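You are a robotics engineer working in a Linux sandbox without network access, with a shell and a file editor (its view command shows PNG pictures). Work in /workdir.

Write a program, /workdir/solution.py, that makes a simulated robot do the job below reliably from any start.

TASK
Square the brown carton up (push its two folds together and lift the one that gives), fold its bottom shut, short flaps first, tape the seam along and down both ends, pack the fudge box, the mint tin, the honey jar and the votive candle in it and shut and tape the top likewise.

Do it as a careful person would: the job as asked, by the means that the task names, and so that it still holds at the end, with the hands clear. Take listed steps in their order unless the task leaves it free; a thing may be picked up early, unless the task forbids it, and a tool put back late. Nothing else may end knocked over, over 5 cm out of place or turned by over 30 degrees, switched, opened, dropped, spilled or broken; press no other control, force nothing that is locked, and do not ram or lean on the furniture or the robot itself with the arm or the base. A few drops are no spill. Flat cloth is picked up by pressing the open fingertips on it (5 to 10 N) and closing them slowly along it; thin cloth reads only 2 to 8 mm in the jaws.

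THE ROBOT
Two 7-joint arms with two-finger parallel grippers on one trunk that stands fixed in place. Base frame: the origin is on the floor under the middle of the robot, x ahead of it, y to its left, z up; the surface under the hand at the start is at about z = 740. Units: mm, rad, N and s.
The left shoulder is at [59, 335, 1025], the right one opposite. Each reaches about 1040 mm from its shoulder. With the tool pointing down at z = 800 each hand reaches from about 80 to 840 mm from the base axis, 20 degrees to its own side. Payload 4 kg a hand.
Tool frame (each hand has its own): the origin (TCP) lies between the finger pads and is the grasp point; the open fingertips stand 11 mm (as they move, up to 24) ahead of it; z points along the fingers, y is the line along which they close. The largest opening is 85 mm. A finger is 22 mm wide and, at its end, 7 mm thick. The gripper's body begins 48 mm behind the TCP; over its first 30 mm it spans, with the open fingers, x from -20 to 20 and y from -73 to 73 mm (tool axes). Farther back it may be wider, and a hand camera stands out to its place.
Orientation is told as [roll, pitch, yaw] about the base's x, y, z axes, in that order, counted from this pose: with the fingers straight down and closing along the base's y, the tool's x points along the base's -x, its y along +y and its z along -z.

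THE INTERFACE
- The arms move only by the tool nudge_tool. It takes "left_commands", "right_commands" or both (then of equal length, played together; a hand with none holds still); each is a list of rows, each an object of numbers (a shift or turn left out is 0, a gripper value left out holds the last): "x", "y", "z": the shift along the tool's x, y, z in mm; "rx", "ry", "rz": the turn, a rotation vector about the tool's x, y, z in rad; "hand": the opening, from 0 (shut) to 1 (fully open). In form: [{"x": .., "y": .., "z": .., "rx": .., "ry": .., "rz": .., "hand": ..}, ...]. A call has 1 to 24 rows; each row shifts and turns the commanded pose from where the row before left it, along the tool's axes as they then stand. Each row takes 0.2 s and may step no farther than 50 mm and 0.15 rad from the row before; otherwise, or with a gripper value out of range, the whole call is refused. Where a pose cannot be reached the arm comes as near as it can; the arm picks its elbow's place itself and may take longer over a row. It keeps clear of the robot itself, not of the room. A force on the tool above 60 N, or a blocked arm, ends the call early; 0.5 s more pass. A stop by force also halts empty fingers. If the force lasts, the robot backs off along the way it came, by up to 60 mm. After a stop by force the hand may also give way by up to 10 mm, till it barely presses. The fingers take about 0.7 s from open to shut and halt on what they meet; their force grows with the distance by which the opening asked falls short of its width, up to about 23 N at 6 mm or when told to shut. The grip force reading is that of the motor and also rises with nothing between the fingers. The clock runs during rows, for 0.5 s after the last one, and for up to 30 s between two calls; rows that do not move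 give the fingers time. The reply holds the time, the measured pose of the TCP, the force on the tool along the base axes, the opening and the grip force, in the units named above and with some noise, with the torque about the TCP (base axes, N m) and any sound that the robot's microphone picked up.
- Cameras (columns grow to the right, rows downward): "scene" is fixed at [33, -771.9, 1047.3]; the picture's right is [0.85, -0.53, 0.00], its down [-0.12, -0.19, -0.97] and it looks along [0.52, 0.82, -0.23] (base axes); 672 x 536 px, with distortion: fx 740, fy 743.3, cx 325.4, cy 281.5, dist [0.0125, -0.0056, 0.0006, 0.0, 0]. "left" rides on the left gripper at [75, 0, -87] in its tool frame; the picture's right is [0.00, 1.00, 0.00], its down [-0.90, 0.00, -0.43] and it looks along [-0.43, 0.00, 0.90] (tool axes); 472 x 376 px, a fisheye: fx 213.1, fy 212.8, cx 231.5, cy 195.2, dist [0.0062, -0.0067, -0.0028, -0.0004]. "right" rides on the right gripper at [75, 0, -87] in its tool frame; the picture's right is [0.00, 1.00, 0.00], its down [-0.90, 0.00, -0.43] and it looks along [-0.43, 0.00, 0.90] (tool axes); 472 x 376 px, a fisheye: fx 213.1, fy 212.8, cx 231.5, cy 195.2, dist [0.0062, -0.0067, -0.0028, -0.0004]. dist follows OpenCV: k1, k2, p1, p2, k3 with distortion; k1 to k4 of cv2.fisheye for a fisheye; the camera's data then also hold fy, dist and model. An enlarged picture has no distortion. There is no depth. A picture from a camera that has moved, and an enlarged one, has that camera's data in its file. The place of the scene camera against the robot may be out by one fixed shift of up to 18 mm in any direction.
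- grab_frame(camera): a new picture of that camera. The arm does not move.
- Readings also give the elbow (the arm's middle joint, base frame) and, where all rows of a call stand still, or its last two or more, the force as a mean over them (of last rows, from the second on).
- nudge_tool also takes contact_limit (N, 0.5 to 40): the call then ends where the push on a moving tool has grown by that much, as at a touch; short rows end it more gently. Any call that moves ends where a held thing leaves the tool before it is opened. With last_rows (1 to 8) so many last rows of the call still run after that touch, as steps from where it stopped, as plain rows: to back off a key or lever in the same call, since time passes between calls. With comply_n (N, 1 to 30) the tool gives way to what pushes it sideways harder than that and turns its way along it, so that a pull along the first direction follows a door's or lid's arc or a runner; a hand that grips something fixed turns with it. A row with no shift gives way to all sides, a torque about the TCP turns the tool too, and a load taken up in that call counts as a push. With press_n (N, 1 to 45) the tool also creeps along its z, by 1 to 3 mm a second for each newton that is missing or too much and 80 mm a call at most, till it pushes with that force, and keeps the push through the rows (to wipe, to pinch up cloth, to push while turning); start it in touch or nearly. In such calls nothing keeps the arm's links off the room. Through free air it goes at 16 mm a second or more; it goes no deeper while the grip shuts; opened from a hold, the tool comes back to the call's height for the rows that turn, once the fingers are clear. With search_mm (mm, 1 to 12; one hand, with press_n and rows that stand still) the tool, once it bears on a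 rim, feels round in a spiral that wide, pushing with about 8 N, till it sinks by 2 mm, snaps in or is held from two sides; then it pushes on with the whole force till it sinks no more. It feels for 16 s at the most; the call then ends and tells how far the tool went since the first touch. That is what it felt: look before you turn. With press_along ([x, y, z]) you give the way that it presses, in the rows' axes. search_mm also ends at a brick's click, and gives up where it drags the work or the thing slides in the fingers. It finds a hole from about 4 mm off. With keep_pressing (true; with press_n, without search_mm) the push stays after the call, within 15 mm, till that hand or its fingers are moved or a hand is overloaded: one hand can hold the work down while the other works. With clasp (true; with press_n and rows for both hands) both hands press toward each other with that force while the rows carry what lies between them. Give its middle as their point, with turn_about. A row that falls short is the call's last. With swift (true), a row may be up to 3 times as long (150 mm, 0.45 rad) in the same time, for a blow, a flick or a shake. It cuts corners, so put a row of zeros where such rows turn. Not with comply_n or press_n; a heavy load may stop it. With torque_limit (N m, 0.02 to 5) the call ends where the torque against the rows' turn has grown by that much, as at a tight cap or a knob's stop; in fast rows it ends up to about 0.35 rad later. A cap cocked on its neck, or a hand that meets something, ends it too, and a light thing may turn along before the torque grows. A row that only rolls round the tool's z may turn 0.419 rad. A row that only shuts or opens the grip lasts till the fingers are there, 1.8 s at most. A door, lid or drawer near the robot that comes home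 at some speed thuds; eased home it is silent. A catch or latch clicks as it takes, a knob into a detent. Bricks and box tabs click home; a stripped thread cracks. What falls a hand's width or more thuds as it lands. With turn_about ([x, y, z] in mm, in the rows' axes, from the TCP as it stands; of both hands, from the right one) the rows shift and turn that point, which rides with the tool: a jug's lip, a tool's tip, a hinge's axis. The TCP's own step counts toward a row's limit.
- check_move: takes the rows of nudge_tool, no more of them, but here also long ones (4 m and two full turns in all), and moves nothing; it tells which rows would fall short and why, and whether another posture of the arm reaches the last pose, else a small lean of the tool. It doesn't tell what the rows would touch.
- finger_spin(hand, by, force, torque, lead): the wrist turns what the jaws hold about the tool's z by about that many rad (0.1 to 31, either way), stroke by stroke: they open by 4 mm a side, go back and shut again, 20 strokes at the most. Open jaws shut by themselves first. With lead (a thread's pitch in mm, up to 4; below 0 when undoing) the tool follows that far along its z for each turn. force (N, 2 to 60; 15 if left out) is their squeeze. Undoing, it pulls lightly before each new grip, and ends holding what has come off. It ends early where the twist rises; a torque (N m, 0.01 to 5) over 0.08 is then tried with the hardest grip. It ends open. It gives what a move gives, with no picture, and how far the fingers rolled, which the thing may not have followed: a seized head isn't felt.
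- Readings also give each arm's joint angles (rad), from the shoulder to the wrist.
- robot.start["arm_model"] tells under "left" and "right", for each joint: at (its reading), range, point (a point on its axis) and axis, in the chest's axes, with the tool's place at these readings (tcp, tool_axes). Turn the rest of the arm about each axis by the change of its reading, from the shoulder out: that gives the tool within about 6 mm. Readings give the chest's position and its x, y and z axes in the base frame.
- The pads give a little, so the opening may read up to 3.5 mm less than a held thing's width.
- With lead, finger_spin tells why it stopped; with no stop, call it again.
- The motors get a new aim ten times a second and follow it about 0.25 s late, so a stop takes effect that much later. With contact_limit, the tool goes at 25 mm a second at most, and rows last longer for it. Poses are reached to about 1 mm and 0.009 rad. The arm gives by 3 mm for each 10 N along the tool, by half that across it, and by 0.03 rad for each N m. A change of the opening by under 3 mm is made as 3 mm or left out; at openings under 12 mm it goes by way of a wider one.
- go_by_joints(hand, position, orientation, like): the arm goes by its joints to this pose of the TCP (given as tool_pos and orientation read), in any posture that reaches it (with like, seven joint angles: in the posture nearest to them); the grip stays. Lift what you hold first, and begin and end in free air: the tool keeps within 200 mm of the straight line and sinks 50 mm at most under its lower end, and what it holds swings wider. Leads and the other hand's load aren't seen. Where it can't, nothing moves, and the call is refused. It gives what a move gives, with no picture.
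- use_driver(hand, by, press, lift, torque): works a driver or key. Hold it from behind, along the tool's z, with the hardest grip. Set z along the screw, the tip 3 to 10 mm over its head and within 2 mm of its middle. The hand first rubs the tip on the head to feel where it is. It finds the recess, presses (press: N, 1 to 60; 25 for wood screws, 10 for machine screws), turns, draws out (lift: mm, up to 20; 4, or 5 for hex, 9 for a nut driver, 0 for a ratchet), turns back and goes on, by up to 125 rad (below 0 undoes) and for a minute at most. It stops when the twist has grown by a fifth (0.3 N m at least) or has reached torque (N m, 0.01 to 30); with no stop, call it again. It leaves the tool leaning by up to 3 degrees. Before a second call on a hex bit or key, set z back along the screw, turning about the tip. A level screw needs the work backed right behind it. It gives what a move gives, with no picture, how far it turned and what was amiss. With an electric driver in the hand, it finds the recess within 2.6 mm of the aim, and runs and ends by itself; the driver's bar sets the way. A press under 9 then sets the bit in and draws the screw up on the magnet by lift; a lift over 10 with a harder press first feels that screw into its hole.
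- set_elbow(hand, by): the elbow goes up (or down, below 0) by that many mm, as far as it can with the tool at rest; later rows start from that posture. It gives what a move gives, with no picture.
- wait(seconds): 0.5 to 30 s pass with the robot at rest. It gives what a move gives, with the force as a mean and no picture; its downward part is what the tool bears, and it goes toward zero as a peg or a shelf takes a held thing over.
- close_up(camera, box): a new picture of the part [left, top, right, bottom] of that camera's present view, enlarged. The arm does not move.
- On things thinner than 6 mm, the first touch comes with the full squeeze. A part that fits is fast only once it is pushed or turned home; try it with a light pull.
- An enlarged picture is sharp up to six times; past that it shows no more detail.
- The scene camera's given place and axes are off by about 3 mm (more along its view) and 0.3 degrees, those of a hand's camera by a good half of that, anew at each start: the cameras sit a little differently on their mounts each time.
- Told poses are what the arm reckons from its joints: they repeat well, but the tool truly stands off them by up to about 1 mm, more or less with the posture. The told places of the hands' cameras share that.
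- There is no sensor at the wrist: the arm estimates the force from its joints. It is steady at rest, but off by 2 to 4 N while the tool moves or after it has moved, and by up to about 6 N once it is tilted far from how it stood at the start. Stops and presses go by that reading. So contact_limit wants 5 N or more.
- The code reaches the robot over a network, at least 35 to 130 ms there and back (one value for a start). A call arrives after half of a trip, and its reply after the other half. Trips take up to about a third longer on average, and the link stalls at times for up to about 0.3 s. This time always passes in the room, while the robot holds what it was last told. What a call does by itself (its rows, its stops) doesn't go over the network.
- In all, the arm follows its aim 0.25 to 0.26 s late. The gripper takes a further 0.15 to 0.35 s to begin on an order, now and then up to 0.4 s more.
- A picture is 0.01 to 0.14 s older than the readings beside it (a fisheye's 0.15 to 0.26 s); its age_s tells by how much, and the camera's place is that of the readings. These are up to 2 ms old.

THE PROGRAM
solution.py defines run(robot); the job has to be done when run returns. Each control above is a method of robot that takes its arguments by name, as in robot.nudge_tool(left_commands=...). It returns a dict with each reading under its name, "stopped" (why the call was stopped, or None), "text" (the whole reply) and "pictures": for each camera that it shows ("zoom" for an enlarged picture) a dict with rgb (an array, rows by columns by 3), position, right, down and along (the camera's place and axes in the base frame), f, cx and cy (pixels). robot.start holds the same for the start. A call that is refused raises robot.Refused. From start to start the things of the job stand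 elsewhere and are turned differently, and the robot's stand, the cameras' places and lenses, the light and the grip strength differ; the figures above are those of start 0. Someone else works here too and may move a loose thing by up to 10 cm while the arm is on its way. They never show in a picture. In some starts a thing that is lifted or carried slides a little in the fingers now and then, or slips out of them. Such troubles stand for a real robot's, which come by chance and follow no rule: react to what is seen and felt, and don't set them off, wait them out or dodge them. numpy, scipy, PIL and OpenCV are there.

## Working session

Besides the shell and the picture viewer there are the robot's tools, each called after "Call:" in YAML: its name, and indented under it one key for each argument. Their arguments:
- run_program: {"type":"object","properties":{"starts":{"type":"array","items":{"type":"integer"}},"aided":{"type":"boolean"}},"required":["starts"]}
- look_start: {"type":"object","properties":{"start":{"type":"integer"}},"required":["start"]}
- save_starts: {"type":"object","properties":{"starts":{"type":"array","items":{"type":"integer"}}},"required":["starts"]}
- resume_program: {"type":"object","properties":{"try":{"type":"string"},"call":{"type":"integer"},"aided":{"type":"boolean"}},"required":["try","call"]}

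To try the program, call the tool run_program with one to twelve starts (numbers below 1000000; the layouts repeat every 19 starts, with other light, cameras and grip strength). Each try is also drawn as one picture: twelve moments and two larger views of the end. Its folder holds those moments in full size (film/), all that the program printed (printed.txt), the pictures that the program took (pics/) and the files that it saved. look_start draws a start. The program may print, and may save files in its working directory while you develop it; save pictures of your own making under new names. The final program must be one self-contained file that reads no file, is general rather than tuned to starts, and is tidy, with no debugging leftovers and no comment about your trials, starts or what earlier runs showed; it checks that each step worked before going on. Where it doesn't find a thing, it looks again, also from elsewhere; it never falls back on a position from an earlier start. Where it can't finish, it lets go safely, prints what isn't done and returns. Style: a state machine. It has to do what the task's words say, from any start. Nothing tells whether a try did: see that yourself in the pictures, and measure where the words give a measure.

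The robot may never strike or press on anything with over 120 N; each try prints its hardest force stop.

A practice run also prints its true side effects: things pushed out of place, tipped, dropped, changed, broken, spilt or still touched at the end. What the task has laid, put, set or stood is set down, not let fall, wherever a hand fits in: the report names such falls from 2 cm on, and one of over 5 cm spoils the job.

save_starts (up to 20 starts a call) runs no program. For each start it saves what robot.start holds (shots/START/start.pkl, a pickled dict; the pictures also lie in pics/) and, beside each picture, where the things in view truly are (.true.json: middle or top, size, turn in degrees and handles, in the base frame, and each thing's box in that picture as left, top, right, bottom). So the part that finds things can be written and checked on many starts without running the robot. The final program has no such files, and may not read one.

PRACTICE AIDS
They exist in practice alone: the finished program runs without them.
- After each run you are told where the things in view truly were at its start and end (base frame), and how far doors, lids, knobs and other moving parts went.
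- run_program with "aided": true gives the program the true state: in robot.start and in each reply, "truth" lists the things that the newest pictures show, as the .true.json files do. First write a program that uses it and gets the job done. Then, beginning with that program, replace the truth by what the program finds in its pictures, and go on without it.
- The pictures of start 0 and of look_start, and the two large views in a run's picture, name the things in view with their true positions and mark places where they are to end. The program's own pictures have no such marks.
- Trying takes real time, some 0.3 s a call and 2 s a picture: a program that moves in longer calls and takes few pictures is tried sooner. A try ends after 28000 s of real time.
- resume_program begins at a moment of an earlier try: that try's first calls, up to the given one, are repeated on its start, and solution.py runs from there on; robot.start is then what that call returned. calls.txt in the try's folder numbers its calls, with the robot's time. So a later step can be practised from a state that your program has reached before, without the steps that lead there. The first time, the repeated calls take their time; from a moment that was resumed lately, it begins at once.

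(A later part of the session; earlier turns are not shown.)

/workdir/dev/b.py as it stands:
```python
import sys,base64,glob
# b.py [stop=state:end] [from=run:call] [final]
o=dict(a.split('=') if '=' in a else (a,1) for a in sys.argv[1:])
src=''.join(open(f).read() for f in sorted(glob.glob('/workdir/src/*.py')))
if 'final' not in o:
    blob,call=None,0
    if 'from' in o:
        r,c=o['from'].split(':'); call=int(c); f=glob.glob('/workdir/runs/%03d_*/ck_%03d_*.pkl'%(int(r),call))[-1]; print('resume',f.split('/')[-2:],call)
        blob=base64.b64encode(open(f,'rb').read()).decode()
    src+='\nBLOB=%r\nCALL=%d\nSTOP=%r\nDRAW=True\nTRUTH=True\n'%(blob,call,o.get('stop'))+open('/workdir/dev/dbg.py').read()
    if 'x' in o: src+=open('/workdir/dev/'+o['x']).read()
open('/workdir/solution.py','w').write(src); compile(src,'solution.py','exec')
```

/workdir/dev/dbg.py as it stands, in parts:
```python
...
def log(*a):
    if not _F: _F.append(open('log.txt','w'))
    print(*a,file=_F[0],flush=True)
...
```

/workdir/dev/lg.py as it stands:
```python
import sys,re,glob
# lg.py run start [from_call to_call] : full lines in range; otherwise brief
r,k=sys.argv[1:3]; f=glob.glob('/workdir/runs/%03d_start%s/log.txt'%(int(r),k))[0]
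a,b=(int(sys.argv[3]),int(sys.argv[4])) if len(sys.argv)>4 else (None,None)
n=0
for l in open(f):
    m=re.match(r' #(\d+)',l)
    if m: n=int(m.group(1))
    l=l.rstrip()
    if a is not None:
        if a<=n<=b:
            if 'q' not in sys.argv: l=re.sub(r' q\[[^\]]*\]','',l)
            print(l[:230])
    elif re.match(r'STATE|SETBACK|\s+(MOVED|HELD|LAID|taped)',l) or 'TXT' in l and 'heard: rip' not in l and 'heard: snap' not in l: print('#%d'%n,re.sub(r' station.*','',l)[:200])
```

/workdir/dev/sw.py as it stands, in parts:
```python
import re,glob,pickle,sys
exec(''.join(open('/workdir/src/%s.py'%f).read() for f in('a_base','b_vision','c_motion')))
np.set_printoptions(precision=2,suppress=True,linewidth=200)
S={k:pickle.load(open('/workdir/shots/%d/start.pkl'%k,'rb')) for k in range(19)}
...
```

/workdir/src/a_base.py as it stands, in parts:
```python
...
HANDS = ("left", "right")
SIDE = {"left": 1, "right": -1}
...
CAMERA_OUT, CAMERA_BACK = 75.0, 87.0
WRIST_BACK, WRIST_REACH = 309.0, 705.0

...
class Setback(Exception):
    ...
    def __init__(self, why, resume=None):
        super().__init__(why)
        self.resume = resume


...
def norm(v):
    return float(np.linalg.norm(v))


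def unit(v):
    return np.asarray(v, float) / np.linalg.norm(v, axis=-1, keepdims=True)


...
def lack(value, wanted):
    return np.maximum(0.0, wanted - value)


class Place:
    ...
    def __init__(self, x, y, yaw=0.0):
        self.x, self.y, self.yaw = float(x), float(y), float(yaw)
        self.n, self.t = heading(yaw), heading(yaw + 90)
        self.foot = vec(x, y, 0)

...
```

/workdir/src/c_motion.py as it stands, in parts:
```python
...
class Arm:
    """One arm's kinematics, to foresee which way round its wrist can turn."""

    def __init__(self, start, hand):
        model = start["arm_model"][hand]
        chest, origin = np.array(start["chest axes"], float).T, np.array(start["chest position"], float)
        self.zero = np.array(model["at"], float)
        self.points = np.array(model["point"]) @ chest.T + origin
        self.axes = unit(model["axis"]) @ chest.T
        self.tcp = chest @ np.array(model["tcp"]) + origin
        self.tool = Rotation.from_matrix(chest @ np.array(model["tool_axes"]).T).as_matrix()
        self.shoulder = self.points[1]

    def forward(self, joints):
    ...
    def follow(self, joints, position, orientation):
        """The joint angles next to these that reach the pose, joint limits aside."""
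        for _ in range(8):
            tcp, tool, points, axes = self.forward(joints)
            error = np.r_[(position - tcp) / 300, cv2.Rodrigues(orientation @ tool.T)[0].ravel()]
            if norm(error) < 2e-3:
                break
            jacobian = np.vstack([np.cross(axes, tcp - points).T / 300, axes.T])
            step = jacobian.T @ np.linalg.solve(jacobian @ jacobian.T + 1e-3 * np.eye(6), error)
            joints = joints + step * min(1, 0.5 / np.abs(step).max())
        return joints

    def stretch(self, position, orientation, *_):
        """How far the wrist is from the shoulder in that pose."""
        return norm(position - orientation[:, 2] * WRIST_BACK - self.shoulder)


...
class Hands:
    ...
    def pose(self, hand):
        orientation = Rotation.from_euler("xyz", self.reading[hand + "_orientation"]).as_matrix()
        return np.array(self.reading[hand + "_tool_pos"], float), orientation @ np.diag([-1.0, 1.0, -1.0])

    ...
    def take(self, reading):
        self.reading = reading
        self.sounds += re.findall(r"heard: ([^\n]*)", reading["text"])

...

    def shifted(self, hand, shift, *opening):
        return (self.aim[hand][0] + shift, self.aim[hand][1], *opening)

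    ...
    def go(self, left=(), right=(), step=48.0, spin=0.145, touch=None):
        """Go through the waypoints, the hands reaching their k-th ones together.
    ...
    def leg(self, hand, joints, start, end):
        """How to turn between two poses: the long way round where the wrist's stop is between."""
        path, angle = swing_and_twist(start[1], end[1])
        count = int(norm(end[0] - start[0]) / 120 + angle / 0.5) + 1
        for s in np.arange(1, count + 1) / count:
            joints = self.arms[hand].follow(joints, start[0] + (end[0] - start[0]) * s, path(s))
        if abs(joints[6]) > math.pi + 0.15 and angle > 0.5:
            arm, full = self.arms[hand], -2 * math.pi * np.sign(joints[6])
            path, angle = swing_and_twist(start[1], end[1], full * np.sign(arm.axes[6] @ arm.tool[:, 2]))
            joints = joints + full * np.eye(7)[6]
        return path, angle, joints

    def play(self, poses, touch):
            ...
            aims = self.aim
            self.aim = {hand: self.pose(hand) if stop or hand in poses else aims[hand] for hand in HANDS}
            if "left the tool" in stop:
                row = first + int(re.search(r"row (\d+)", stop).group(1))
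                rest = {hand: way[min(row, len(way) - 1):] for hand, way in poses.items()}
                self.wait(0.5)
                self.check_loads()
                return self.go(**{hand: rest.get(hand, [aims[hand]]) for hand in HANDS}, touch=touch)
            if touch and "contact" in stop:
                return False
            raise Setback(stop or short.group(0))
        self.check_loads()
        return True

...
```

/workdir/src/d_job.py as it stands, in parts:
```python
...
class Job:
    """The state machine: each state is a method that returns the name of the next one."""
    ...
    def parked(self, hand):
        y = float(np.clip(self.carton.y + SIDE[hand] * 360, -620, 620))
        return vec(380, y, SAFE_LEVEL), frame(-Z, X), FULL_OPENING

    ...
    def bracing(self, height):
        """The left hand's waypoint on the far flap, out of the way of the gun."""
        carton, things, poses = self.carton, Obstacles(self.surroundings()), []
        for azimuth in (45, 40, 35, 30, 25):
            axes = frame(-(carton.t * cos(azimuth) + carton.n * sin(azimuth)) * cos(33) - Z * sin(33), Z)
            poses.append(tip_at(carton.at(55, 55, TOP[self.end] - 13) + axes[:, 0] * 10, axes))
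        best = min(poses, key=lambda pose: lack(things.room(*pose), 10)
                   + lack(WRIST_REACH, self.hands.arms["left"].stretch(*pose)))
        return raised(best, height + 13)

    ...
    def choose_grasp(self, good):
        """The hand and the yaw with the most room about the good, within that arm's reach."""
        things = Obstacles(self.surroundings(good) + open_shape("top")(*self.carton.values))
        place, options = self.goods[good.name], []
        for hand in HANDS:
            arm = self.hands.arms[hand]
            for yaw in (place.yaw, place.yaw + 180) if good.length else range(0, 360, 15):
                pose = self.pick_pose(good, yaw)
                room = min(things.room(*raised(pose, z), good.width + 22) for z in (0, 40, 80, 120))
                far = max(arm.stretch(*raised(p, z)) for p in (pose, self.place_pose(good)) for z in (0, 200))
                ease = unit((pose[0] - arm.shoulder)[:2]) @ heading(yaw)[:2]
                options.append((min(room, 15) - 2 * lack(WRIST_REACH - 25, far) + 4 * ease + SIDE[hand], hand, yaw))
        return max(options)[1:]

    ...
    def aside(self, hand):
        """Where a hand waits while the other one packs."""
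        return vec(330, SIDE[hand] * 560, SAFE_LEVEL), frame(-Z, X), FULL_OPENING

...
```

```bash
cd /workdir; cp -r src src_049; python3 - <<'E'
import re
def sub(f,a,b,n=1):
    s=open(f).read(); assert s.count(a)>=1,(f,a[:60]); assert n==0 or s.count(a)==n,(s.count(a),a[:60]); open(f,'w').write(s.replace(a,b))
A,B,C,D=('src/%s.py'%n for n in('a_base','b_vision','c_motion','d_job'))
sub(A,"WRIST_BACK, WRIST_REACH = 309.0, 705.0","WRIST_BACK = 309.0\nEASY_REACH, FULL_REACH = (300.0, 660.0), (280.0, 705.0)")
# ---- motion
sub(C,'''    def __init__(self, start, hand):
        model = start["arm_model"][hand]
''','''    def __init__(self, start, hand):
        model, self.side = start["arm_model"][hand], SIDE[hand]
''')
sub(C,'''        """The joint angles next to these that reach the pose, joint limits aside."""
        for _ in range(8):
            tcp, tool, points, axes = self.forward(joints)
            error = np.r_[(position - tcp) / 300, cv2.Rodrigues(orientation @ tool.T)[0].ravel()]
            if norm(error) < 2e-3:
                break
            jacobian = np.vstack([np.cross(axes, tcp - points).T / 300, axes.T])
            step = jacobian.T @ np.linalg.solve(jacobian @ jacobian.T + 1e-3 * np.eye(6), error)
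            joints = joints + step * min(1, 0.5 / np.abs(step).max())
        return joints

    def stretch(self, position, orientation, *_):
        """How far the wrist is from the shoulder in that pose."""
        return norm(position - orientation[:, 2] * WRIST_BACK - self.shoulder)
''','''        """The joint angles next to these that reach the pose, the elbow up and a little out."""
        outward = self.side * unit(np.cross(Z, self.wrist(position, orientation)))
        for _ in range(8):
            tcp, tool, points, axes = self.forward(joints)
            error = np.r_[(position - tcp) / 300, cv2.Rodrigues(orientation @ tool.T)[0].ravel(),
                          (60 - (points[3] - self.shoulder) @ outward) / 900]
            if norm(error) < 5e-3:
                break
            elbow = np.cross(axes, points[3] - points) @ outward * (np.arange(7) < 3)
            jacobian = np.vstack([np.cross(axes, tcp - points).T / 300, axes.T, elbow / 900])
            step = jacobian.T @ np.linalg.solve(jacobian @ jacobian.T + 3e-3 * np.eye(7), error)
            joints = joints + step * min(1, 0.5 / np.abs(step).max())
        return joints

    def wrist(self, position, orientation, *_):
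        """Where the wrist is in that pose, from the shoulder."""
        return position - orientation[:, 2] * WRIST_BACK - self.shoulder

    def strain(self, waypoints):
        """By how much the wrist comes too near to the shoulder or too far from it."""
        distances = [norm(self.wrist(*waypoint)) for waypoint in waypoints]
        return lack(min(distances), FULL_REACH[0]) + lack(FULL_REACH[1], max(distances))

    def eased(self, waypoint):
        """The waypoint, shifted level as far as it takes to be within easy reach."""
        wrist = self.wrist(*waypoint)
        level = np.clip(norm(wrist[:2]), *np.sqrt(lack(wrist[2] ** 2, np.square(EASY_REACH))))
        return (waypoint[0] + (level / norm(wrist[:2]) - 1) * wrist * (1, 1, 0), *waypoint[1:])
''')
sub(C,"if abs(joints[6]) > math.pi + 0.15 and angle > 0.5:","if abs(joints[6]) > math.pi + 0.1 and angle > 0.7:")
sub(C,'if touch and "contact" in stop:','if touch and "as much as was asked" in stop:')
sub(C,'''    def shifted(self''','''    def eased(self, hand, waypoint):
        return self.arms[hand].eased(waypoint)

    def shifted(self''')
E
cat > dev/t2.py <<'E'
exec(open('/workdir/dev/sw.py').read().split("if __name__")[0])
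# predicted j7 against the logs
import glob
err=[]
for f in sorted(glob.glob('/workdir/runs/049*/log.txt')):
    k=int(f.split('start')[1].split('/')[0]); A={h:Arm(S[k],h) for h in HANDS}; last={}
    for l in open(f):
        m=re.match(r' #(\d+) t\d+ (\w+):',l)
        for H,q in re.findall(r'([LR]) F.*?q\[([^\]]*)\]',l):
            h={'L':'left','R':'right'}[H]; q=np.array(q.split(),float); p,R,_,_=A[h].forward(q)
            n=A[h].follow(q,p,R); n=A[h].follow(n,p,R)
            if abs(n[6])>2.85 or abs(n[6]-q[6])>1.3: print(k,m.group(1),m.group(2),H,q,n)
E
python3 dev/t2.py | awk '{k=$1 $3 $4; if(k!=p)print; p=k}' | head -60
```

```text
10 31 stand_up L [-0.7  1.9 -1.3  2.2  0.  -0.2  1.3] [-0.13  2.76 -2.68  2.22 -1.16 -1.26  2.9 ]
10 35 squeeze L [-0.6  1.9 -1.3  2.2  0.  -0.3  1.3] [-0.03  2.76 -2.68  2.22 -1.06 -1.26  2.87]
10 53 fold_long R [-0.5 -0.1 -0.3  2.  -0.6  1.3 -2.8] [ 0.78 -0.19  0.79  2.03 -0.44  1.18 -3.01]
10 64 take_gun R [-0.8  0.7 -1.   1.6  0.6  1.2  2.7] [-0.49  0.52 -0.42  1.61  0.22  1.07  3.03]
10 106 return_gun R [-0.8  1.  -1.4  1.4  1.   1.6  2.5] [-0.43  0.61 -0.42  1.42  0.32  1.22  2.99]
10 123 turn_over L [-0.6  1.5 -1.2  2.2 -0.4 -0.1  0.5] [ 0.    0.95 -0.21  2.22  1.37 -1.01 -1.55]
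10 127 squeeze L [-0.5  1.6 -1.3  2.1 -0.4 -0.2  0.5] [ 0.11  0.97 -0.21  2.12  1.22 -1.06 -1.59]
10 128 turn_over L [-0.6  1.9 -1.4  2.1 -0.3 -0.1  0.6] [-0.01  2.67 -2.73  2.12 -1.22 -1.2   1.97]
10 223 pack L [ 0.8  1.1 -0.4  1.1  0.8  1.  -3. ] [ 0.82  1.09 -0.34  1.1   0.75  0.98 -2.98]
10 243 fold_long R [-0.4  0.1 -0.2  2.1 -0.6  1.1 -2.7] [-1.07  0.19 -0.97  2.08 -0.47  1.02 -2.85]
10 254 take_gun R [-0.9  0.7 -1.3  1.5  0.7  1.4  2.6] [-0.54  0.42 -0.53  1.51  0.22  1.21  3.01]
10 274 measure_gun L [-0.   0.7 -1.3  1.7  0.3  0.2 -1.1] [ 0.41  0.39 -0.5   1.71 -1.29  0.49  0.22]
10 282 take_gun R [-0.1  0.4  0.1  1.4 -0.   1.3 -3. ] [-0.48  0.45 -0.5   1.38  0.26  1.33 -3.22]
10 303 return_gun R [-0.7  0.8 -1.   1.4  0.7  1.3  2.8] [-0.42  0.62 -0.4   1.41  0.28  1.15  3.11]
10 308 take_gun R [-0.8  0.7 -1.   1.6  0.6  1.2  2.7] [-0.49  0.52 -0.42  1.61  0.22  1.07  3.03]
10 327 measure_gun L [-0.   0.7 -1.3  1.7  0.3  0.2 -1. ] [ 0.41  0.39 -0.5   1.71 -1.29  0.49  0.32]
10 351 return_gun R [-0.8  1.  -1.4  1.4  1.   1.5  2.6] [-0.44  0.61 -0.42  1.42  0.27  1.14  3.11]
13 5 square_up L [ 1.2  0.5  0.2  1.8 -0.2  0.7 -2.8] [ 0.8   0.54 -0.38  1.78  0.26  0.71 -3.21]
13 10 square_up R [ 0.2  0.7  0.8  2.2 -1.   0.6  0. ] [-0.58  0.61 -0.29  2.17  0.44  0.37 -1.42]
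13 11 square_up L [ 1.3  0.6  0.3  1.8 -0.3  0.7 -2.8] [ 0.87  0.62 -0.34  1.78  0.28  0.69 -3.31]
13 11 square_up R [ 0.2  0.7  0.8  2.2 -0.9  0.6  0. ] [-0.59  0.61 -0.3   2.17  0.48  0.42 -1.38]
13 12 square_up L [ 1.2  0.8  0.2  1.8 -0.3  0.6 -2.7] [ 0.89  0.82 -0.27  1.79  0.31  0.6  -3.23]
13 15 square_up R [ 1.2  0.6  1.5  2.3 -0.4  0.6 -0.7] [-0.34  0.29 -0.6   2.25  0.85  0.84 -2.12]
13 16 square_up L [ 1.2  0.1  0.1  2.  -0.2  0.7 -2.8] [ 0.3   0.2  -0.93  1.97  0.11  0.69 -3.1 ]
13 60 fold_long R [ 1.2  0.5  2.2  2.  -0.7  1.8 -2.1] [ 3.89  0.19  4.13  1.96 -0.3   1.29 -2.87]
13 82 measure_gun R [ 1.1 -0.9  1.   2.   0.9  0.9 -0.2] [ 0.28 -0.16  1.09  2.   -0.68  0.77  1.3 ]
13 90 lay_tape R [ 1.2 -1.   1.   2.   0.6  1.  -0.3] [ 0.56 -0.16  1.38  2.01 -0.7   1.1   1.1 ]
13 138 pick L [-0.3  1.3 -1.7  1.3 -1.8 -1.7  2.7] [ 0.04  0.74 -0.38  1.32 -2.9  -1.09  3.31]
13 155 put_back L [ 0.1  0.8 -0.3  1.4 -2.9 -1.  -3.1] [ 0.08  0.8  -0.33  1.4  -2.87 -1.   -3.12]
14 5 square_up L [ 0.8  0.4 -0.2  2.1  0.1  0.6 -2.9] [ 0.64  0.43 -0.41  2.09  0.25  0.61 -3.05]
14 24 rise L [ 0.7  0.1 -0.2  1.7 -0.   1.3 -2.8] [ 0.06  0.19 -0.97  1.68  0.15  1.31 -2.96]
2 107 return_gun R [-1.2  0.9 -1.7  0.9  1.1  2.1  3.1] [-1.    0.55 -0.58  0.91  0.34  1.78  3.51]
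2 109 rise R [-1.2  0.9 -1.7  0.9  1.1  2.1  3.1] [-1.    0.55 -0.58  0.91  0.34  1.78  3.51]
3 31 stand_up L [-0.6  1.8 -1.2  2.2  0.2 -0.2  1. ] [ 0.09  1.16 -0.17  2.22  1.24 -1.3  -0.47]
3 35 squeeze L [-0.5  1.8 -1.3  2.2  0.2 -0.3  1.1] [ 0.18  1.08 -0.18  2.22  1.13 -1.37 -0.38]
3 53 fold_long R [-0.5 -0.1 -0.3  2.  -0.5  1.4 -2.8] [ 0.78 -0.19  0.8   2.03 -0.36  1.3  -3.02]
3 65 take_gun R [-0.5  0.5 -0.   1.6  0.   1.1 -2.7] [-0.76  0.54 -0.4   1.59  0.22  1.12 -2.89]
3 103 return_gun R [-0.6  0.6 -0.4  1.3  0.3  1.2 -2.9] [-0.6  0.6 -0.4  1.3  0.3  1.2 -2.9]
3 120 turn_over L [-0.5  1.5 -1.2  2.1 -0.2 -0.1  0.3] [ 0.08  0.97 -0.21  2.12  1.32 -1.   -1.59]
3 124 squeeze L [-0.4  1.5 -1.2  2.1 -0.2 -0.2  0.3] [ 0.18  0.97 -0.21  2.12  1.2  -0.97 -1.52]
3 125 turn_over L [-0.6  1.8 -1.4  2.1 -0.  -0.1  0.4] [-0.    2.61 -2.77  2.12 -1.21 -1.25  2.09]
5 53 fold_long R [-0.7  0.  -0.4  1.9 -0.5  1.4 -2.7] [-1.67  0.17 -1.52  1.88 -0.35  1.32 -2.88]
5 124 turn_over L [-0.4  1.6 -1.3  2.  -0.9 -0.2  1. ] [ 0.19  0.99 -0.22  2.02  1.26 -0.95 -1.67]
5 128 squeeze L [-0.4  1.7 -1.4  2.  -0.9 -0.3  1. ] [ 0.21  0.99 -0.21  2.02  1.19 -0.99 -1.7 ]
5 134 turn_over L [-0.6  1.4 -1.7  2.  -2.1 -0.4 -1.2] [-0.08  0.57 -0.35  2.02 -4.61 -1.01  0.97]
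5 201 pack R [ 0.3  0.6  0.   2.2  0.7  0.1 -2.6] [ 0.08  0.63 -0.3   2.19  1.26  0.25 -3.13]
5 273 measure_gun L [ 0.1  0.8 -1.3  1.6 -2.5 -0.3  1.7] [ 0.5   0.48 -0.46  1.61 -4.26 -0.48  3.14]
9 53 fold_long R [-0.4 -0.1 -0.3  2.  -0.6  1.3 -2.9] [ 0.87 -0.19  0.79  2.03 -0.44  1.18 -3.11]
```

```bash
cd /workdir; ls runs/049_start13/ck_*; python3 dev/lg.py 49 13 120 140 q | cut -c1-200 | grep -v fit; cat > dev/x1.py <<'E'

def _pack(self):
    H=self.hands
    r=self.robot.check_move(left_commands=[dict(rz=1.5),dict(rz=1.5),dict(rz=1.5),dict(x=600.)])
    log('CM',r.keys(),r['text'])
    for hand in HANDS:
        p,R,_=H.eased(hand,self.parked(hand))
        H.go(**{hand:[(p,R)]})
        e=Rotation.from_matrix(R@np.diag([-1.,1,-1])).as_euler('xyz')
        try:
            r=self.robot.go_by_joints(hand=hand,position=[float(v) for v in p],orientation=[float(v) for v in e],like=[0,.3,0,1.5,0,1.3,0])
            H.take(r); log('GBJ',r['time_s'],r[hand+'_joint angles'],r[hand+'_tool_pos'],p,r[hand+'_orientation'],e,r['stopped'])
        except self.robot.Refused as x: log('REF',x)
    H.go([self.parked('left')],[self.parked('right')])
    return None
Job.pack=_pack
E
sed -i 's/WRIST_REACH - 25/FULL_REACH[1] - 25/; s/lack(WRIST_REACH, self.hands.arms\["left"\].stretch(\*pose))/self.hands.arms["left"].strain([pose])/' src/d_job.py
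```

```text
runs/049_start13/ck_000_survey.pkl
runs/049_start13/ck_004_square_up.pkl
runs/049_start13/ck_016_stand_up.pkl
runs/049_start13/ck_038_fold_short.pkl
runs/049_start13/ck_049_fold_long.pkl
runs/049_start13/ck_063_tape.pkl
runs/049_start13/ck_110_check_tape.pkl
runs/049_start13/ck_119_turn_over.pkl
runs/049_start13/ck_136_pack.pkl
 #120 t241 locate:834  L F[-2 -1 -2] e[-0 -0 0] g85 q[0.3 0.2 -0.4 1.5 0.1 1.4 -0.7] R F[0 3 2] e[1 -1 1] g85 q[2.1 0.2 2.1 1.9 -0.1 1.3 0.0] C(407 -258 866) y7 t90 bb=90 fb=90 lb=91 rb=92 rw=87
 #122 pic right C(407 -258 866) y7 t90 bb=90 fb=90 lb=91 rb=92 rw=87
 #123 t246 turn_over:1012  L F[1 0 2] e[-1 1 -1] g0 q[-0.4 1.8 -1.4 2.2 -0.7 -0.5 0.9] R F[-4 -2 0] e[-1 0 -0] g0 q[2.0 -1.2 2.5 1.5 -0.2 1.5 0.8] C(407 -258 866) y7 t90 bb=90 fb=90 lb=91 rb=92 rw=87
 #125 pic left C(407 -258 866) y7 t90 bb=90 fb=90 lb=91 rb=92 rw=87
 #126 pic right C(407 -258 866) y7 t90 bb=90 fb=90 lb=91 rb=92 rw=87
 #127 t249 squeeze:956  L F[-2 9 -0] e[0 3 1] g0 q[-0.3 1.8 -1.5 2.1 -0.7 -0.6 0.8] R F[2 -9 -0] e[1 -4 -0] g0 q[2.0 -1.2 2.5 1.6 -0.2 1.4 0.8] C(406 -259 866) y7 t90 bb=90 fb=90 lb=91 rb=92 rw=87
 #128 t252 turn_over:1015  L F[-2 12 -1] e[1 4 0] g0 q[-0.4 2.0 -1.6 2.1 -0.5 -0.3 0.9] R F[2 -12 -1] e[2 -6 -1] g0 q[1.9 -1.3 2.4 1.5 -0.4 1.6 0.8] C(408 -259 958) y7 t90 bb=90 fb=90 lb=91 rb=92 rw=8
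 #129 t257 turn_over:1016  L F[1 10 0] e[3 5 0] g0 q[-0.4 2.0 -1.6 2.1 -1.1 -0.3 -1.7] R F[0 -13 -2] e[1 -6 -1] g0 q[1.9 -1.2 2.6 1.6 -0.5 1.6 -2.2] C(404 -260 891) y-2 t89 bb=90 fb=90 lb=90 rb=90 rw=
 #130 t259 turn_over:1017  L F[-1 7 2] e[2 3 -1] g0 q[-0.3 1.9 -1.6 2.1 -1.1 -0.6 -1.8] R F[0 -7 -1] e[1 -4 -1] g0 q[2.0 -1.1 2.7 1.7 -0.4 1.3 -2.2] C(403 -260 806) y-2 t89 lb=90 rb=90 rw=87
 #131 t260 turn_over:1018  L F[-1 7 3] e[2 3 1] g0 q[-0.3 1.9 -1.6 2.0 -1.1 -0.6 -1.8] R F[-0 -6 3] e[1 -4 -0] g0 q[2.0 -1.1 2.7 1.7 -0.4 1.3 -2.2] C(404 -260 792) y-2 t90 lb=90 rb=90 rw=87
 #132 t262 turn_over:1020  L F[-2 -2 0] e[0 1 0] g0 q[-0.4 1.9 -1.6 2.1 -1.2 -0.5 -1.7] R F[2 0 -1] e[-0 1 -0] g0 q[1.9 -1.1 2.6 1.6 -0.3 1.4 -2.2] C(404 -260 792) y-1 t90 bt=1 rw=87
 #133 t264 turn_over:1021  L F[-2 0 -0] e[0 0 0] g0 q[-0.5 1.5 -1.9 2.1 -1.6 -0.6 -1.7] R F[0 1 0] e[0 1 -0] g0 q[1.9 -0.9 2.5 1.5 -0.4 1.7 -2.4] C(404 -260 792) y-1 t90 bt=1 rw=87
 #134 t269 locate:834  L F[-2 -2 -3] e[1 0 1] g85 q[-0.2 0.9 -1.9 1.5 -2.3 -1.8 1.6] R F[3 -1 -2] e[0 2 -0] g85 q[1.5 -0.2 1.0 2.0 0.2 1.3 -0.5] C(404 -260 792) y-1 t90 bt=1 rw=87
 #136 pic right C(404 -260 792) y-1 t90 bt=1 rw=87
STATE pack top call 136 carton [ 406.3 -258.1   -1.1] station [ 400. -260.    0.]
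 #137 t273 pick:1286  R F[-0 0 0] e[-0 0 -0] g85 q[1.3 -0.6 1.4 1.7 0.6 1.6 0.0] C(404 -260 792) y-1 t90 bt=1 rw=87
 #138 t276 pick:1287  L F[0 2 3] e[0 0 -0] g85 q[-0.3 1.3 -1.7 1.3 -1.8 -1.7 2.7]  y-1 t90 bt=1 rw=87
 #140 pic left  y-1 t90 bt=1 rw=87
```

```bash
cd /workdir; python3 dev/b.py from=49:136 x=x1.py; ls runs/049_*/ck_136*
```

```text
resume ['049_start10', 'ck_136_pack.pkl'] 136
runs/049_start10/ck_136_pack.pkl
runs/049_start13/ck_136_pack.pkl
```

```bash
cd /workdir; sed -i "s|r,c=o\['from'\].split(':'); call=int(c); f=glob.glob('/workdir/runs/%03d_\*/ck_%03d_\*.pkl'%(int(r),call))\[-1\]|r,k,c=o['from'].split(':'); call=int(c); f=glob.glob('/workdir/runs/%03d_start%s/ck_%03d_*.pkl'%(int(r),k,call))[-1]|; s|from=run:call|from=run:start:call|" dev/b.py; python3 dev/b.py from=49:13:136 x=x1.py
```

```text
resume ['049_start13', 'ck_136_pack.pkl'] 136
```

Call:
resume_program:
  try: "049_start13"
  call: 136
  aided: true

```text
start 13: the program crashed; ended at 271 s after 1 calls; force stops 0; side effects: none; picture: runs/050_start13/film.png
truly, at the start (base frame, mm): brown carton middle [344.0, -186.0, 742.0], turned -71.0 degrees; fudge box middle [607.0, 204.0, 755.0], turned -28.0 degrees; brown carton inside top [301.0, -200.0, 818.0], turned -71.0 degrees; mint tin middle [345.0, 160.0, 752.0], turned -91.0 degrees; honey jar middle [438.0, 36.0, 761.0], turned -8.0 degrees; votive candle middle [536.0, -82.0, 759.0], turned 161.0 degrees; green tape gun middle [430.0, -526.0, 769.0], turned 24.0 degrees; brown carton back top flap middle [476.0, -299.0, 751.0], turned to 0.0 degrees (shut 90.0, open 0.0); brown carton back wall middle [392.0, -328.0, 751.0], turned to 178.0 degrees (shut 90.0, open 0.0); brown carton back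 bottom flap middle [307.0, -356.0, 751.0], turned to 0.0 degrees (shut 90.0, open 0.0); leaflet middle [721.0, -124.0, 873.0], turned -98.0 degrees; brown carton front top flap middle [428.0, -157.0, 742.0], turned to 0.0 degrees (shut 90.0, open 0.0); brown carton left top flap middle [413.0, -125.0, 748.0], turned to 0.0 degrees (shut 90.0, open 0.0); brown carton left wall middle [332.0, -152.0, 748.0], turned to 2.0 degrees (shut 90.0, open 0.0); brown carton front bottom flap middle [259.0, -214.0, 742.0], turned to 0.0 degrees (shut 90.0, open 0.0); brown carton left bottom flap middle [252.0, -179.0, 748.0], turned to 0.0 degrees (shut 90.0, open 0.0)
truly, at the end (base frame, mm): brown carton middle [480.0, -258.0, 792.0], turned -91.0 degrees; fudge box middle [607.0, 204.0, 755.0], turned -28.0 degrees; brown carton inside top [403.0, -256.0, 748.0], turned -91.0 degrees; mint tin middle [345.0, 160.0, 752.0], turned -91.0 degrees; honey jar middle [438.0, 36.0, 761.0], turned -8.0 degrees; votive candle middle [536.0, -82.0, 759.0], turned 161.0 degrees; brown carton back top flap middle [327.0, -261.0, 881.0], turned to 1.3 degrees (shut 90.0, open 0.0); brown carton right top flap middle [401.0, -371.0, 877.0], turned to 0.1 degrees (shut 90.0, open 0.0); brown carton left top flap middle [406.0, -148.0, 877.0], turned to 0.0 degrees (shut 90.0, open 0.0); brown carton front top flap middle [480.0, -258.0, 881.0], turned to 0.8 degrees (shut 90.0, open 0.0); brown carton back wall middle [326.0, -261.0, 792.0], turned to 92.6 degrees (shut 90.0, open 0.0); brown carton right wall middle [401.0, -372.0, 792.0], turned to 87.4 degrees (shut 90.0, open 0.0); brown carton left wall middle [406.0, -148.0, 792.0], turned to 87.4 degrees (shut 90.0, open 0.0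); brown carton back bottom flap middle [365.0, -262.0, 742.0], turned to 90.3 degrees (shut 90.0, open 0.0); brown carton right bottom flap middle [400.0, -333.0, 746.0], turned to 90.0 degrees (shut 90.0, open 0.0); brown carton left bottom flap middle [406.0, -186.0, 746.0], turned to 90.0 degrees (shut 90.0, open 0.0)
truly, parts that move: brown carton back top flap turns from 90 (shut) to 0 (open) degrees: 0 at the start, 0 to 2.9 on the way, 1.3 at the end; brown carton back wall turns from 90 (shut) to 0 (open) degrees: 178 at the start, 45 to 178 on the way, 92.6 at the end; brown carton back bottom flap turns from 90 (shut) to 0 (open) degrees: 0 at the start, 0 to 90.4 on the way, 90.3 at the end; brown carton front top flap turns from 90 (shut) to 0 (open) degrees: 0 at the start, 0 to 1.7 on the way, 0.8 at the end; brown carton left top flap turns from 90 (shut) to 0 (open) degrees: 0 at the start, 0 to 0 on the way, 0 at the end; brown carton left wall turns from 90 (shut) to 0 (open) degrees: 2 at the start, 2 to 135 on the way, 87.4 at the end; brown carton front bottom flap turns from 90 (shut) to 0 (open) degrees: 0 at the start, 0 to 90.3 on the way, 90.3 at the end; brown carton left bottom flap turns from 90 (shut) to 0 (open) degrees: 0 at the start, 0 to 151.4 on the way, 90 at the end
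Traceback (most recent call last):
  File "solution.py", line 1469, in run
    job.run()
    ~~~~~~~^^
  File "solution.py", line 786, in run
    state = self.step(state)
  File "solution.py", line 1466, in st
    try: return step(state)
                ~~~~^^^^^^^
  File "solution.py", line 796, in step
    return getattr(self, state)()
           ~~~~~~~~~~~~~~~~~~~~^^
  File "solution.py", line 1477, in _pack
    r=self.robot.check_move(left_commands=[dict(rz=1.5),dict(rz=1.5),dict(rz=1.5),dict(x=600.)])
  File "solution.py", line 1397, in f
    if name!='grab_frame': s.line(name,r,kw)
                           ~~~~~~^^^^^^^^^^^
  File "solution.py", line 1429, in line
    out+=' %s F[%.0f %.0f %.0f] e[%.0f %.0f %.0f] g%.0f q[%s]'%(h[0].upper(),*(np.array(r[h+'_ft_force'])-H.zero[h]),*(np.array(r[h+'_tool_pos'])-H.aim[h][0]),r[h+'_width'],' '.join('%.1f'%v for v in r[h+'_joint angles']))
                                                                                        ~^^^^^^^^^^^^^^^
KeyError: 'left_ft_force'
```

```bash
cd /workdir; sed -i "s|if name!='grab_frame': s.line(name,r,kw)|if name=='check_move': pass\n            elif name!='grab_frame': s.line(name,r,kw)|" dev/dbg.py; python3 dev/b.py from=49:13:136 x=x1.py
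```

```text
resume ['049_start13', 'ck_136_pack.pkl'] 136
```

Call:
resume_program:
  try: "049_start13"
  call: 136
  aided: false

```text
start 13: the program ran to its end; ended at 297 s after 6 calls; force stops 0; side effects: none; picture: runs/051_start13/film.png
truly, at the start (base frame, mm): brown carton middle [344.0, -186.0, 742.0], turned -71.0 degrees; fudge box middle [607.0, 204.0, 755.0], turned -28.0 degrees; brown carton inside top [301.0, -200.0, 818.0], turned -71.0 degrees; mint tin middle [345.0, 160.0, 752.0], turned -91.0 degrees; honey jar middle [438.0, 36.0, 761.0], turned -8.0 degrees; votive candle middle [536.0, -82.0, 759.0], turned 161.0 degrees; green tape gun middle [430.0, -526.0, 769.0], turned 24.0 degrees; brown carton back top flap middle [476.0, -299.0, 751.0], turned to 0.0 degrees (shut 90.0, open 0.0); brown carton back wall middle [392.0, -328.0, 751.0], turned to 178.0 degrees (shut 90.0, open 0.0); brown carton back bottom flap middle [307.0, -356.0, 751.0], turned to 0.0 degrees (shut 90.0, open 0.0); leaflet middle [721.0, -124.0, 873.0], turned -98.0 degrees; brown carton front top flap middle [428.0, -157.0, 742.0], turned to 0.0 degrees (shut 90.0, open 0.0); brown carton left top flap middle [413.0, -125.0, 748.0], turned to 0.0 degrees (shut 90.0, open 0.0); brown carton left wall middle [332.0, -152.0, 748.0], turned to 2.0 degrees (shut 90.0, open 0.0); brown carton front bottom flap middle [259.0, -214.0, 742.0], turned to 0.0 degrees (shut 90.0, open 0.0); brown carton left bottom flap middle [252.0, -179.0, 748.0], turned to 0.0 degrees (shut 90.0, open 0.0)
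truly, at the end (base frame, mm): brown carton middle [480.0, -258.0, 792.0], turned -91.0 degrees; fudge box middle [607.0, 204.0, 755.0], turned -28.0 degrees; brown carton inside top [403.0, -256.0, 748.0], turned -91.0 degrees; mint tin middle [345.0, 160.0, 752.0], turned -91.0 degrees; honey jar middle [438.0, 36.0, 761.0], turned -8.0 degrees; votive candle middle [536.0, -82.0, 759.0], turned 161.0 degrees; brown carton right top flap middle [401.0, -371.0, 877.0], turned to 0.1 degrees (shut 90.0, open 0.0); brown carton left top flap middle [406.0, -148.0, 877.0], turned to 0.0 degrees (shut 90.0, open 0.0); green tape gun middle [439.0, -530.0, 769.0], turned 24.0 degrees; brown carton right wall middle [401.0, -372.0, 792.0], turned to 87.4 degrees (shut 90.0, open 0.0); brown carton left wall middle [406.0, -148.0, 792.0], turned to 87.4 degrees (shut 90.0, open 0.0); brown carton back top flap middle [327.0, -261.0, 881.0], turned to 1.3 degrees (shut 90.0, open 0.0); brown carton front top flap middle [480.0, -258.0, 881.0], turned to 0.8 degrees (shut 90.0, open 0.0); brown carton right bottom flap middle [400.0, -333.0, 746.0], turned to 90.0 degrees (shut 90.0, open 0.0); brown carton left bottom flap middle [406.0, -186.0, 746.0], turned to 90.0 degrees (shut 90.0, open 0.0)
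truly, parts that move: brown carton back top flap turns from 90 (shut) to 0 (open) degrees: 0 at the start, 0 to 1.3 on the way, 1.3 at the end; brown carton back wall turns from 90 (shut) to 0 (open) degrees: 178 at the start, 92.6 to 178 on the way, 92.6 at the end; brown carton back bottom flap turns from 90 (shut) to 0 (open) degrees: 0 at the start, 0 to 90.3 on the way, 90.3 at the end; brown carton front top flap turns from 90 (shut) to 0 (open) degrees: 0 at the start, 0 to 0.8 on the way, 0.8 at the end; brown carton left top flap turns from 90 (shut) to 0 (open) degrees: 0 at the start, 0 to 0 on the way, 0 at the end; brown carton left wall turns from 90 (shut) to 0 (open) degrees: 2 at the start, 2 to 87.4 on the way, 87.4 at the end; brown carton front bottom flap turns from 90 (shut) to 0 (open) degrees: 0 at the start, 0 to 0 on the way, 0 at the end; brown carton left bottom flap turns from 90 (shut) to 0 (open) degrees: 0 at the start, 0 to 90 on the way, 90 at the end
Not done: pack the fudge box, pack the mint tin, pack the honey jar, pack the votive candle, fold the top shut, tape the top
```

```bash
cd /workdir; cat runs/051_start13/log.txt | cut -c1-600
```

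```text
STATE pack top call 136 carton [ 406.3 -258.1   -1.1] station [ 400. -260.    0.]
CM dict_keys(['stopped', 'text', 'left hand would fall short', 'pictures']) left hand would fall short: row 2, 3, 4 (row 2: joint 6, 7 at its end (1 is at the shoulder); short by 2.0 mm and 1.361 rad; another posture of the arm reaches the last pose)
 #138 t272 :0  L F[-2 -1 -4] e[1 -0 -0] g85 q[-0.2 0.9 -1.9 1.5 -2.3 -1.8 1.6] 
GBJ 286.1 [0.548, 0.204, -0.086, 1.553, 0.019, 1.386, -0.637] [380.1, 101.8, 1070.0] [ 380.   101.9 1070. ] [0.0, 0.002, -3.138] [0.  0.  3.1] None
 #140 t289 :0  R F[1 1 1] e[1 0 1] g85 q[1.6 -0.6 1.7 1.5 0.6 1.6 0.1] 
GBJ 295.5 [-0.695, 0.288, 0.054, 1.438, -0.014, 1.417, 0.744] [380.2, -617.4, 1070.5] [ 380.  -618.1 1070. ] [0.0, -0.002, 3.136] [0.  0.  3.1] None
 #142 t297 :0  L F[0 -0 -0] e[0 -0 0] g85 q[0.5 0.2 -0.1 1.6 0.0 1.4 -0.6] R F[1 -0 2] e[0 -0 -0] g85 q[-0.7 0.3 0.1 1.4 -0.0 1.4 0.7] 
```

```bash
cd /workdir; for s in 2 3 5 10 13 9; do echo == $s; grep -E "(tip_gun|measure_gun|lay_tape|check_tape|turn_over|locate).* L F" runs/049_start$s/log.txt | sed -n '5,40p' | sed -E 's/^ (#[0-9]+) t[0-9]+ ([a-z_]+):([0-9]+) +L F[^q]*q\[([^]]*)\].*/\1 \2 \4/' | awk '{printf "%s %s(%s %s %s %s) ", $1,substr($2,1,3),$5,$7,$8,$9} END {print ""}' | cut -c1-900; done
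```

```text
== 2
#61 loc(-0.2 0.0 1.4 -0.7) #79 tip(-0.4 -0.3 1.2 -0.8) #80 tip(-0.4 -0.3 0.9 -0.7) #81 tip(-0.5 -0.4 1.1 -0.7) #83 mea(-0.7 -0.6 0.2 -0.5) #86 lay(-0.5 0.2 1.3 0.4) #87 lay(-0.4 0.2 1.0 0.4) #94 lay(-1.0 -0.1 1.4 1.6) #95 lay(-1.0 -0.1 1.4 1.6) #105 lay(-1.0 -0.1 1.5 1.5) 
== 3
#61 loc(-0.9 0.2 1.4 -0.7) #79 tip(-1.0 0.1 1.1 -1.0) #80 tip(-1.0 0.1 0.8 -0.9) #81 tip(-1.1 0.0 1.0 -0.9) #83 mea(-1.1 -0.0 0.1 -0.9) #86 lay(-1.1 0.6 1.2 0.2) #87 lay(-1.0 0.7 1.0 0.2) #93 lay(-1.5 0.5 1.5 1.4) #94 lay(-1.5 0.5 1.4 1.4) #101 lay(-1.5 0.4 1.5 1.4) #108 loc(-1.0 0.2 1.4 -0.7) #113 che(-0.9 0.3 1.2 -1.1) #117 loc(-1.0 0.2 1.4 -0.7) #120 tur(-1.2 -0.2 -0.1 0.3) #125 tur(-1.4 -0.0 -0.1 0.4) #126 tur(-1.1 -1.4 0.4 -1.6) #127 tur(-1.1 -1.5 0.2 -1.6) #128 tur(-1.0 -1.6 0.2 -1.6) #129 tur(-0.9 -1.4 0.3 -1.8) #130 tur(-0.9 -1.1 0.7 -2.4) #131 loc(-1.2 0.3 1.4 -0.8) 
== 5
#61 loc(-0.3 0.0 1.4 -0.6) #79 tip(-0.4 -0.3 1.1 -0.8) #80 tip(-0.5 -0.3 0.9 -0.7) #81 tip(-0.5 -0.4 1.1 -0.7) #83 mea(-0.8 -0.7 0.2 -0.3) #86 lay(-0.5 0.2 1.2 0.5) #87 lay(-0.5 0.2 1.0 0.5) #94 lay(-1.0 -0.1 1.5 1.6) #95 lay(-1.0 -0.1 1.5 1.6) #105 lay(-1.0 -0.1 1.6 1.6) #112 loc(-0.4 0.1 1.4 -0.7) #117 che(-0.4 0.1 1.2 -0.9) #121 loc(-0.4 0.1 1.4 -0.7) #124 tur(-1.3 -0.9 -0.2 1.0) #129 tur(-1.5 -0.7 -0.1 1.1) #130 tur(-1.6 -1.8 -0.2 -1.0) #131 tur(-1.1 -1.9 0.1 -1.3) #132 tur(-1.1 -1.9 0.1 -1.3) #133 tur(-1.3 -1.8 -0.1 -1.2) #134 tur(-1.7 -2.1 -0.4 -1.2) #135 loc(-1.9 -2.3 -1.8 1.6) #230 loc(-1.5 -2.6 -1.6 1.9) #241 loc(-1.5 -2.6 -1.5 1.9) #252 loc(-1.5 -2.6 -1.6 1.9) #269 tip(-1.3 -2.7 -1.2 2.0) #270 tip(-1.2 -2.6 -0.9 2.0) #271 tip(-1.4 -2.7 -1.1 2.0) #273 mea(-1.3 -2.5 -0.3 1.7) #276 lay(-1.0 -2.7 -0.8 -0.9) #277 lay(-0.7 -2.7 -1.1 -2.7) #278 lay(-0.7 -2.7 -0.9 -2.8) #285 lay(-1.5 -
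== 10
#61 loc(-0.9 0.2 1.4 -0.6) #79 tip(-1.0 0.0 1.1 -0.9) #80 tip(-1.0 0.1 0.8 -0.9) #81 tip(-1.1 -0.0 1.0 -0.8) #83 mea(-1.1 -0.1 0.1 -0.8) #86 lay(-1.0 0.6 1.2 0.2) #87 lay(-1.0 0.6 1.0 0.2) #93 lay(-1.5 0.4 1.4 1.4) #94 lay(-1.5 0.4 1.4 1.4) #104 lay(-1.5 0.4 1.5 1.4) #111 loc(-0.9 0.2 1.4 -0.6) #116 che(-0.9 0.3 1.2 -1.0) #120 loc(-0.9 0.2 1.4 -0.6) #123 tur(-1.2 -0.4 -0.1 0.5) #128 tur(-1.4 -0.3 -0.1 0.6) #129 tur(-1.1 -1.4 0.5 -1.6) #130 tur(-1.0 -1.5 0.2 -1.7) #131 tur(-1.0 -1.5 0.2 -1.6) #132 tur(-0.9 -1.3 0.4 -1.8) #133 tur(-0.9 -1.1 0.7 -2.4) #134 loc(-1.2 0.3 1.4 -0.8) #229 loc(-1.4 0.4 1.5 -0.9) #240 loc(-1.5 0.4 1.5 -0.9) #251 loc(-1.5 0.5 1.5 -1.0) #270 tip(-1.3 0.3 1.1 -1.1) #271 tip(-1.2 0.4 0.8 -1.1) #272 tip(-1.4 0.3 1.0 -1.0) #274 mea(-1.3 0.3 0.2 -1.1) #277 lay(-1.3 0.6 0.8 -0.5) #323 tip(-1.2 0.3 1.1 -1.0) #324 tip(-1.2 0.3 0.8 -1.0) #325 tip(-1.3 0.2 1.0 -1.0) #327 mea(
== 13
#61 loc(-0.3 0.1 1.4 -0.7) #78 tip(-0.5 -0.2 1.1 -0.8) #79 tip(-0.5 -0.2 0.9 -0.7) #80 tip(-0.6 -0.3 1.1 -0.7) #82 mea(-0.8 -0.6 0.1 -0.5) #85 lay(-0.5 0.2 1.2 0.3) #86 lay(-0.5 0.3 0.9 0.3) #93 lay(-1.1 0.0 1.3 1.6) #94 lay(-1.1 0.0 1.3 1.6) #104 lay(-1.1 -0.0 1.3 1.5) #111 loc(-0.4 0.1 1.4 -0.7) #116 che(-0.5 0.1 1.2 -1.1) #120 loc(-0.4 0.1 1.4 -0.7) #123 tur(-1.4 -0.7 -0.5 0.9) #128 tur(-1.6 -0.5 -0.3 0.9) #129 tur(-1.6 -1.1 -0.3 -1.7) #130 tur(-1.6 -1.1 -0.6 -1.8) #131 tur(-1.6 -1.1 -0.6 -1.8) #132 tur(-1.6 -1.2 -0.5 -1.7) #133 tur(-1.9 -1.6 -0.6 -1.7) #134 loc(-1.9 -2.3 -1.8 1.6) 
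== 9
#61 loc(-0.3 0.0 1.4 -0.5) #78 tip(-0.5 -0.4 1.1 -0.7) #79 tip(-0.5 -0.4 0.8 -0.5) #80 tip(-0.5 -0.5 1.1 -0.5) #82 mea(-1.0 -1.0 0.2 -0.0) #85 lay(-0.6 0.1 1.1 0.5) #86 lay(-0.5 0.2 0.9 0.5) #94 lay(-1.0 -0.1 1.4 1.7) #95 lay(-1.0 -0.1 1.3 1.7) #105 lay(-1.0 -0.1 1.4 1.6) #112 loc(-0.4 0.0 1.4 -0.5) #117 che(-0.5 0.1 1.2 -0.8) #121 loc(-0.4 0.0 1.4 -0.5) #124 tur(-0.5 -1.8 0.8 1.7) #129 tur(-0.6 -1.7 1.0 1.8) #130 tur(-0.7 -1.5 0.9 -1.6) #131 tur(-0.6 -1.6 0.7 -1.6) #132 tur(-0.6 -1.6 0.7 -1.6) #133 tur(-0.6 -1.5 0.7 -1.7) #134 tur(-0.6 -1.2 0.9 -2.3) #135 loc(-0.9 0.1 1.4 -0.6) 
```

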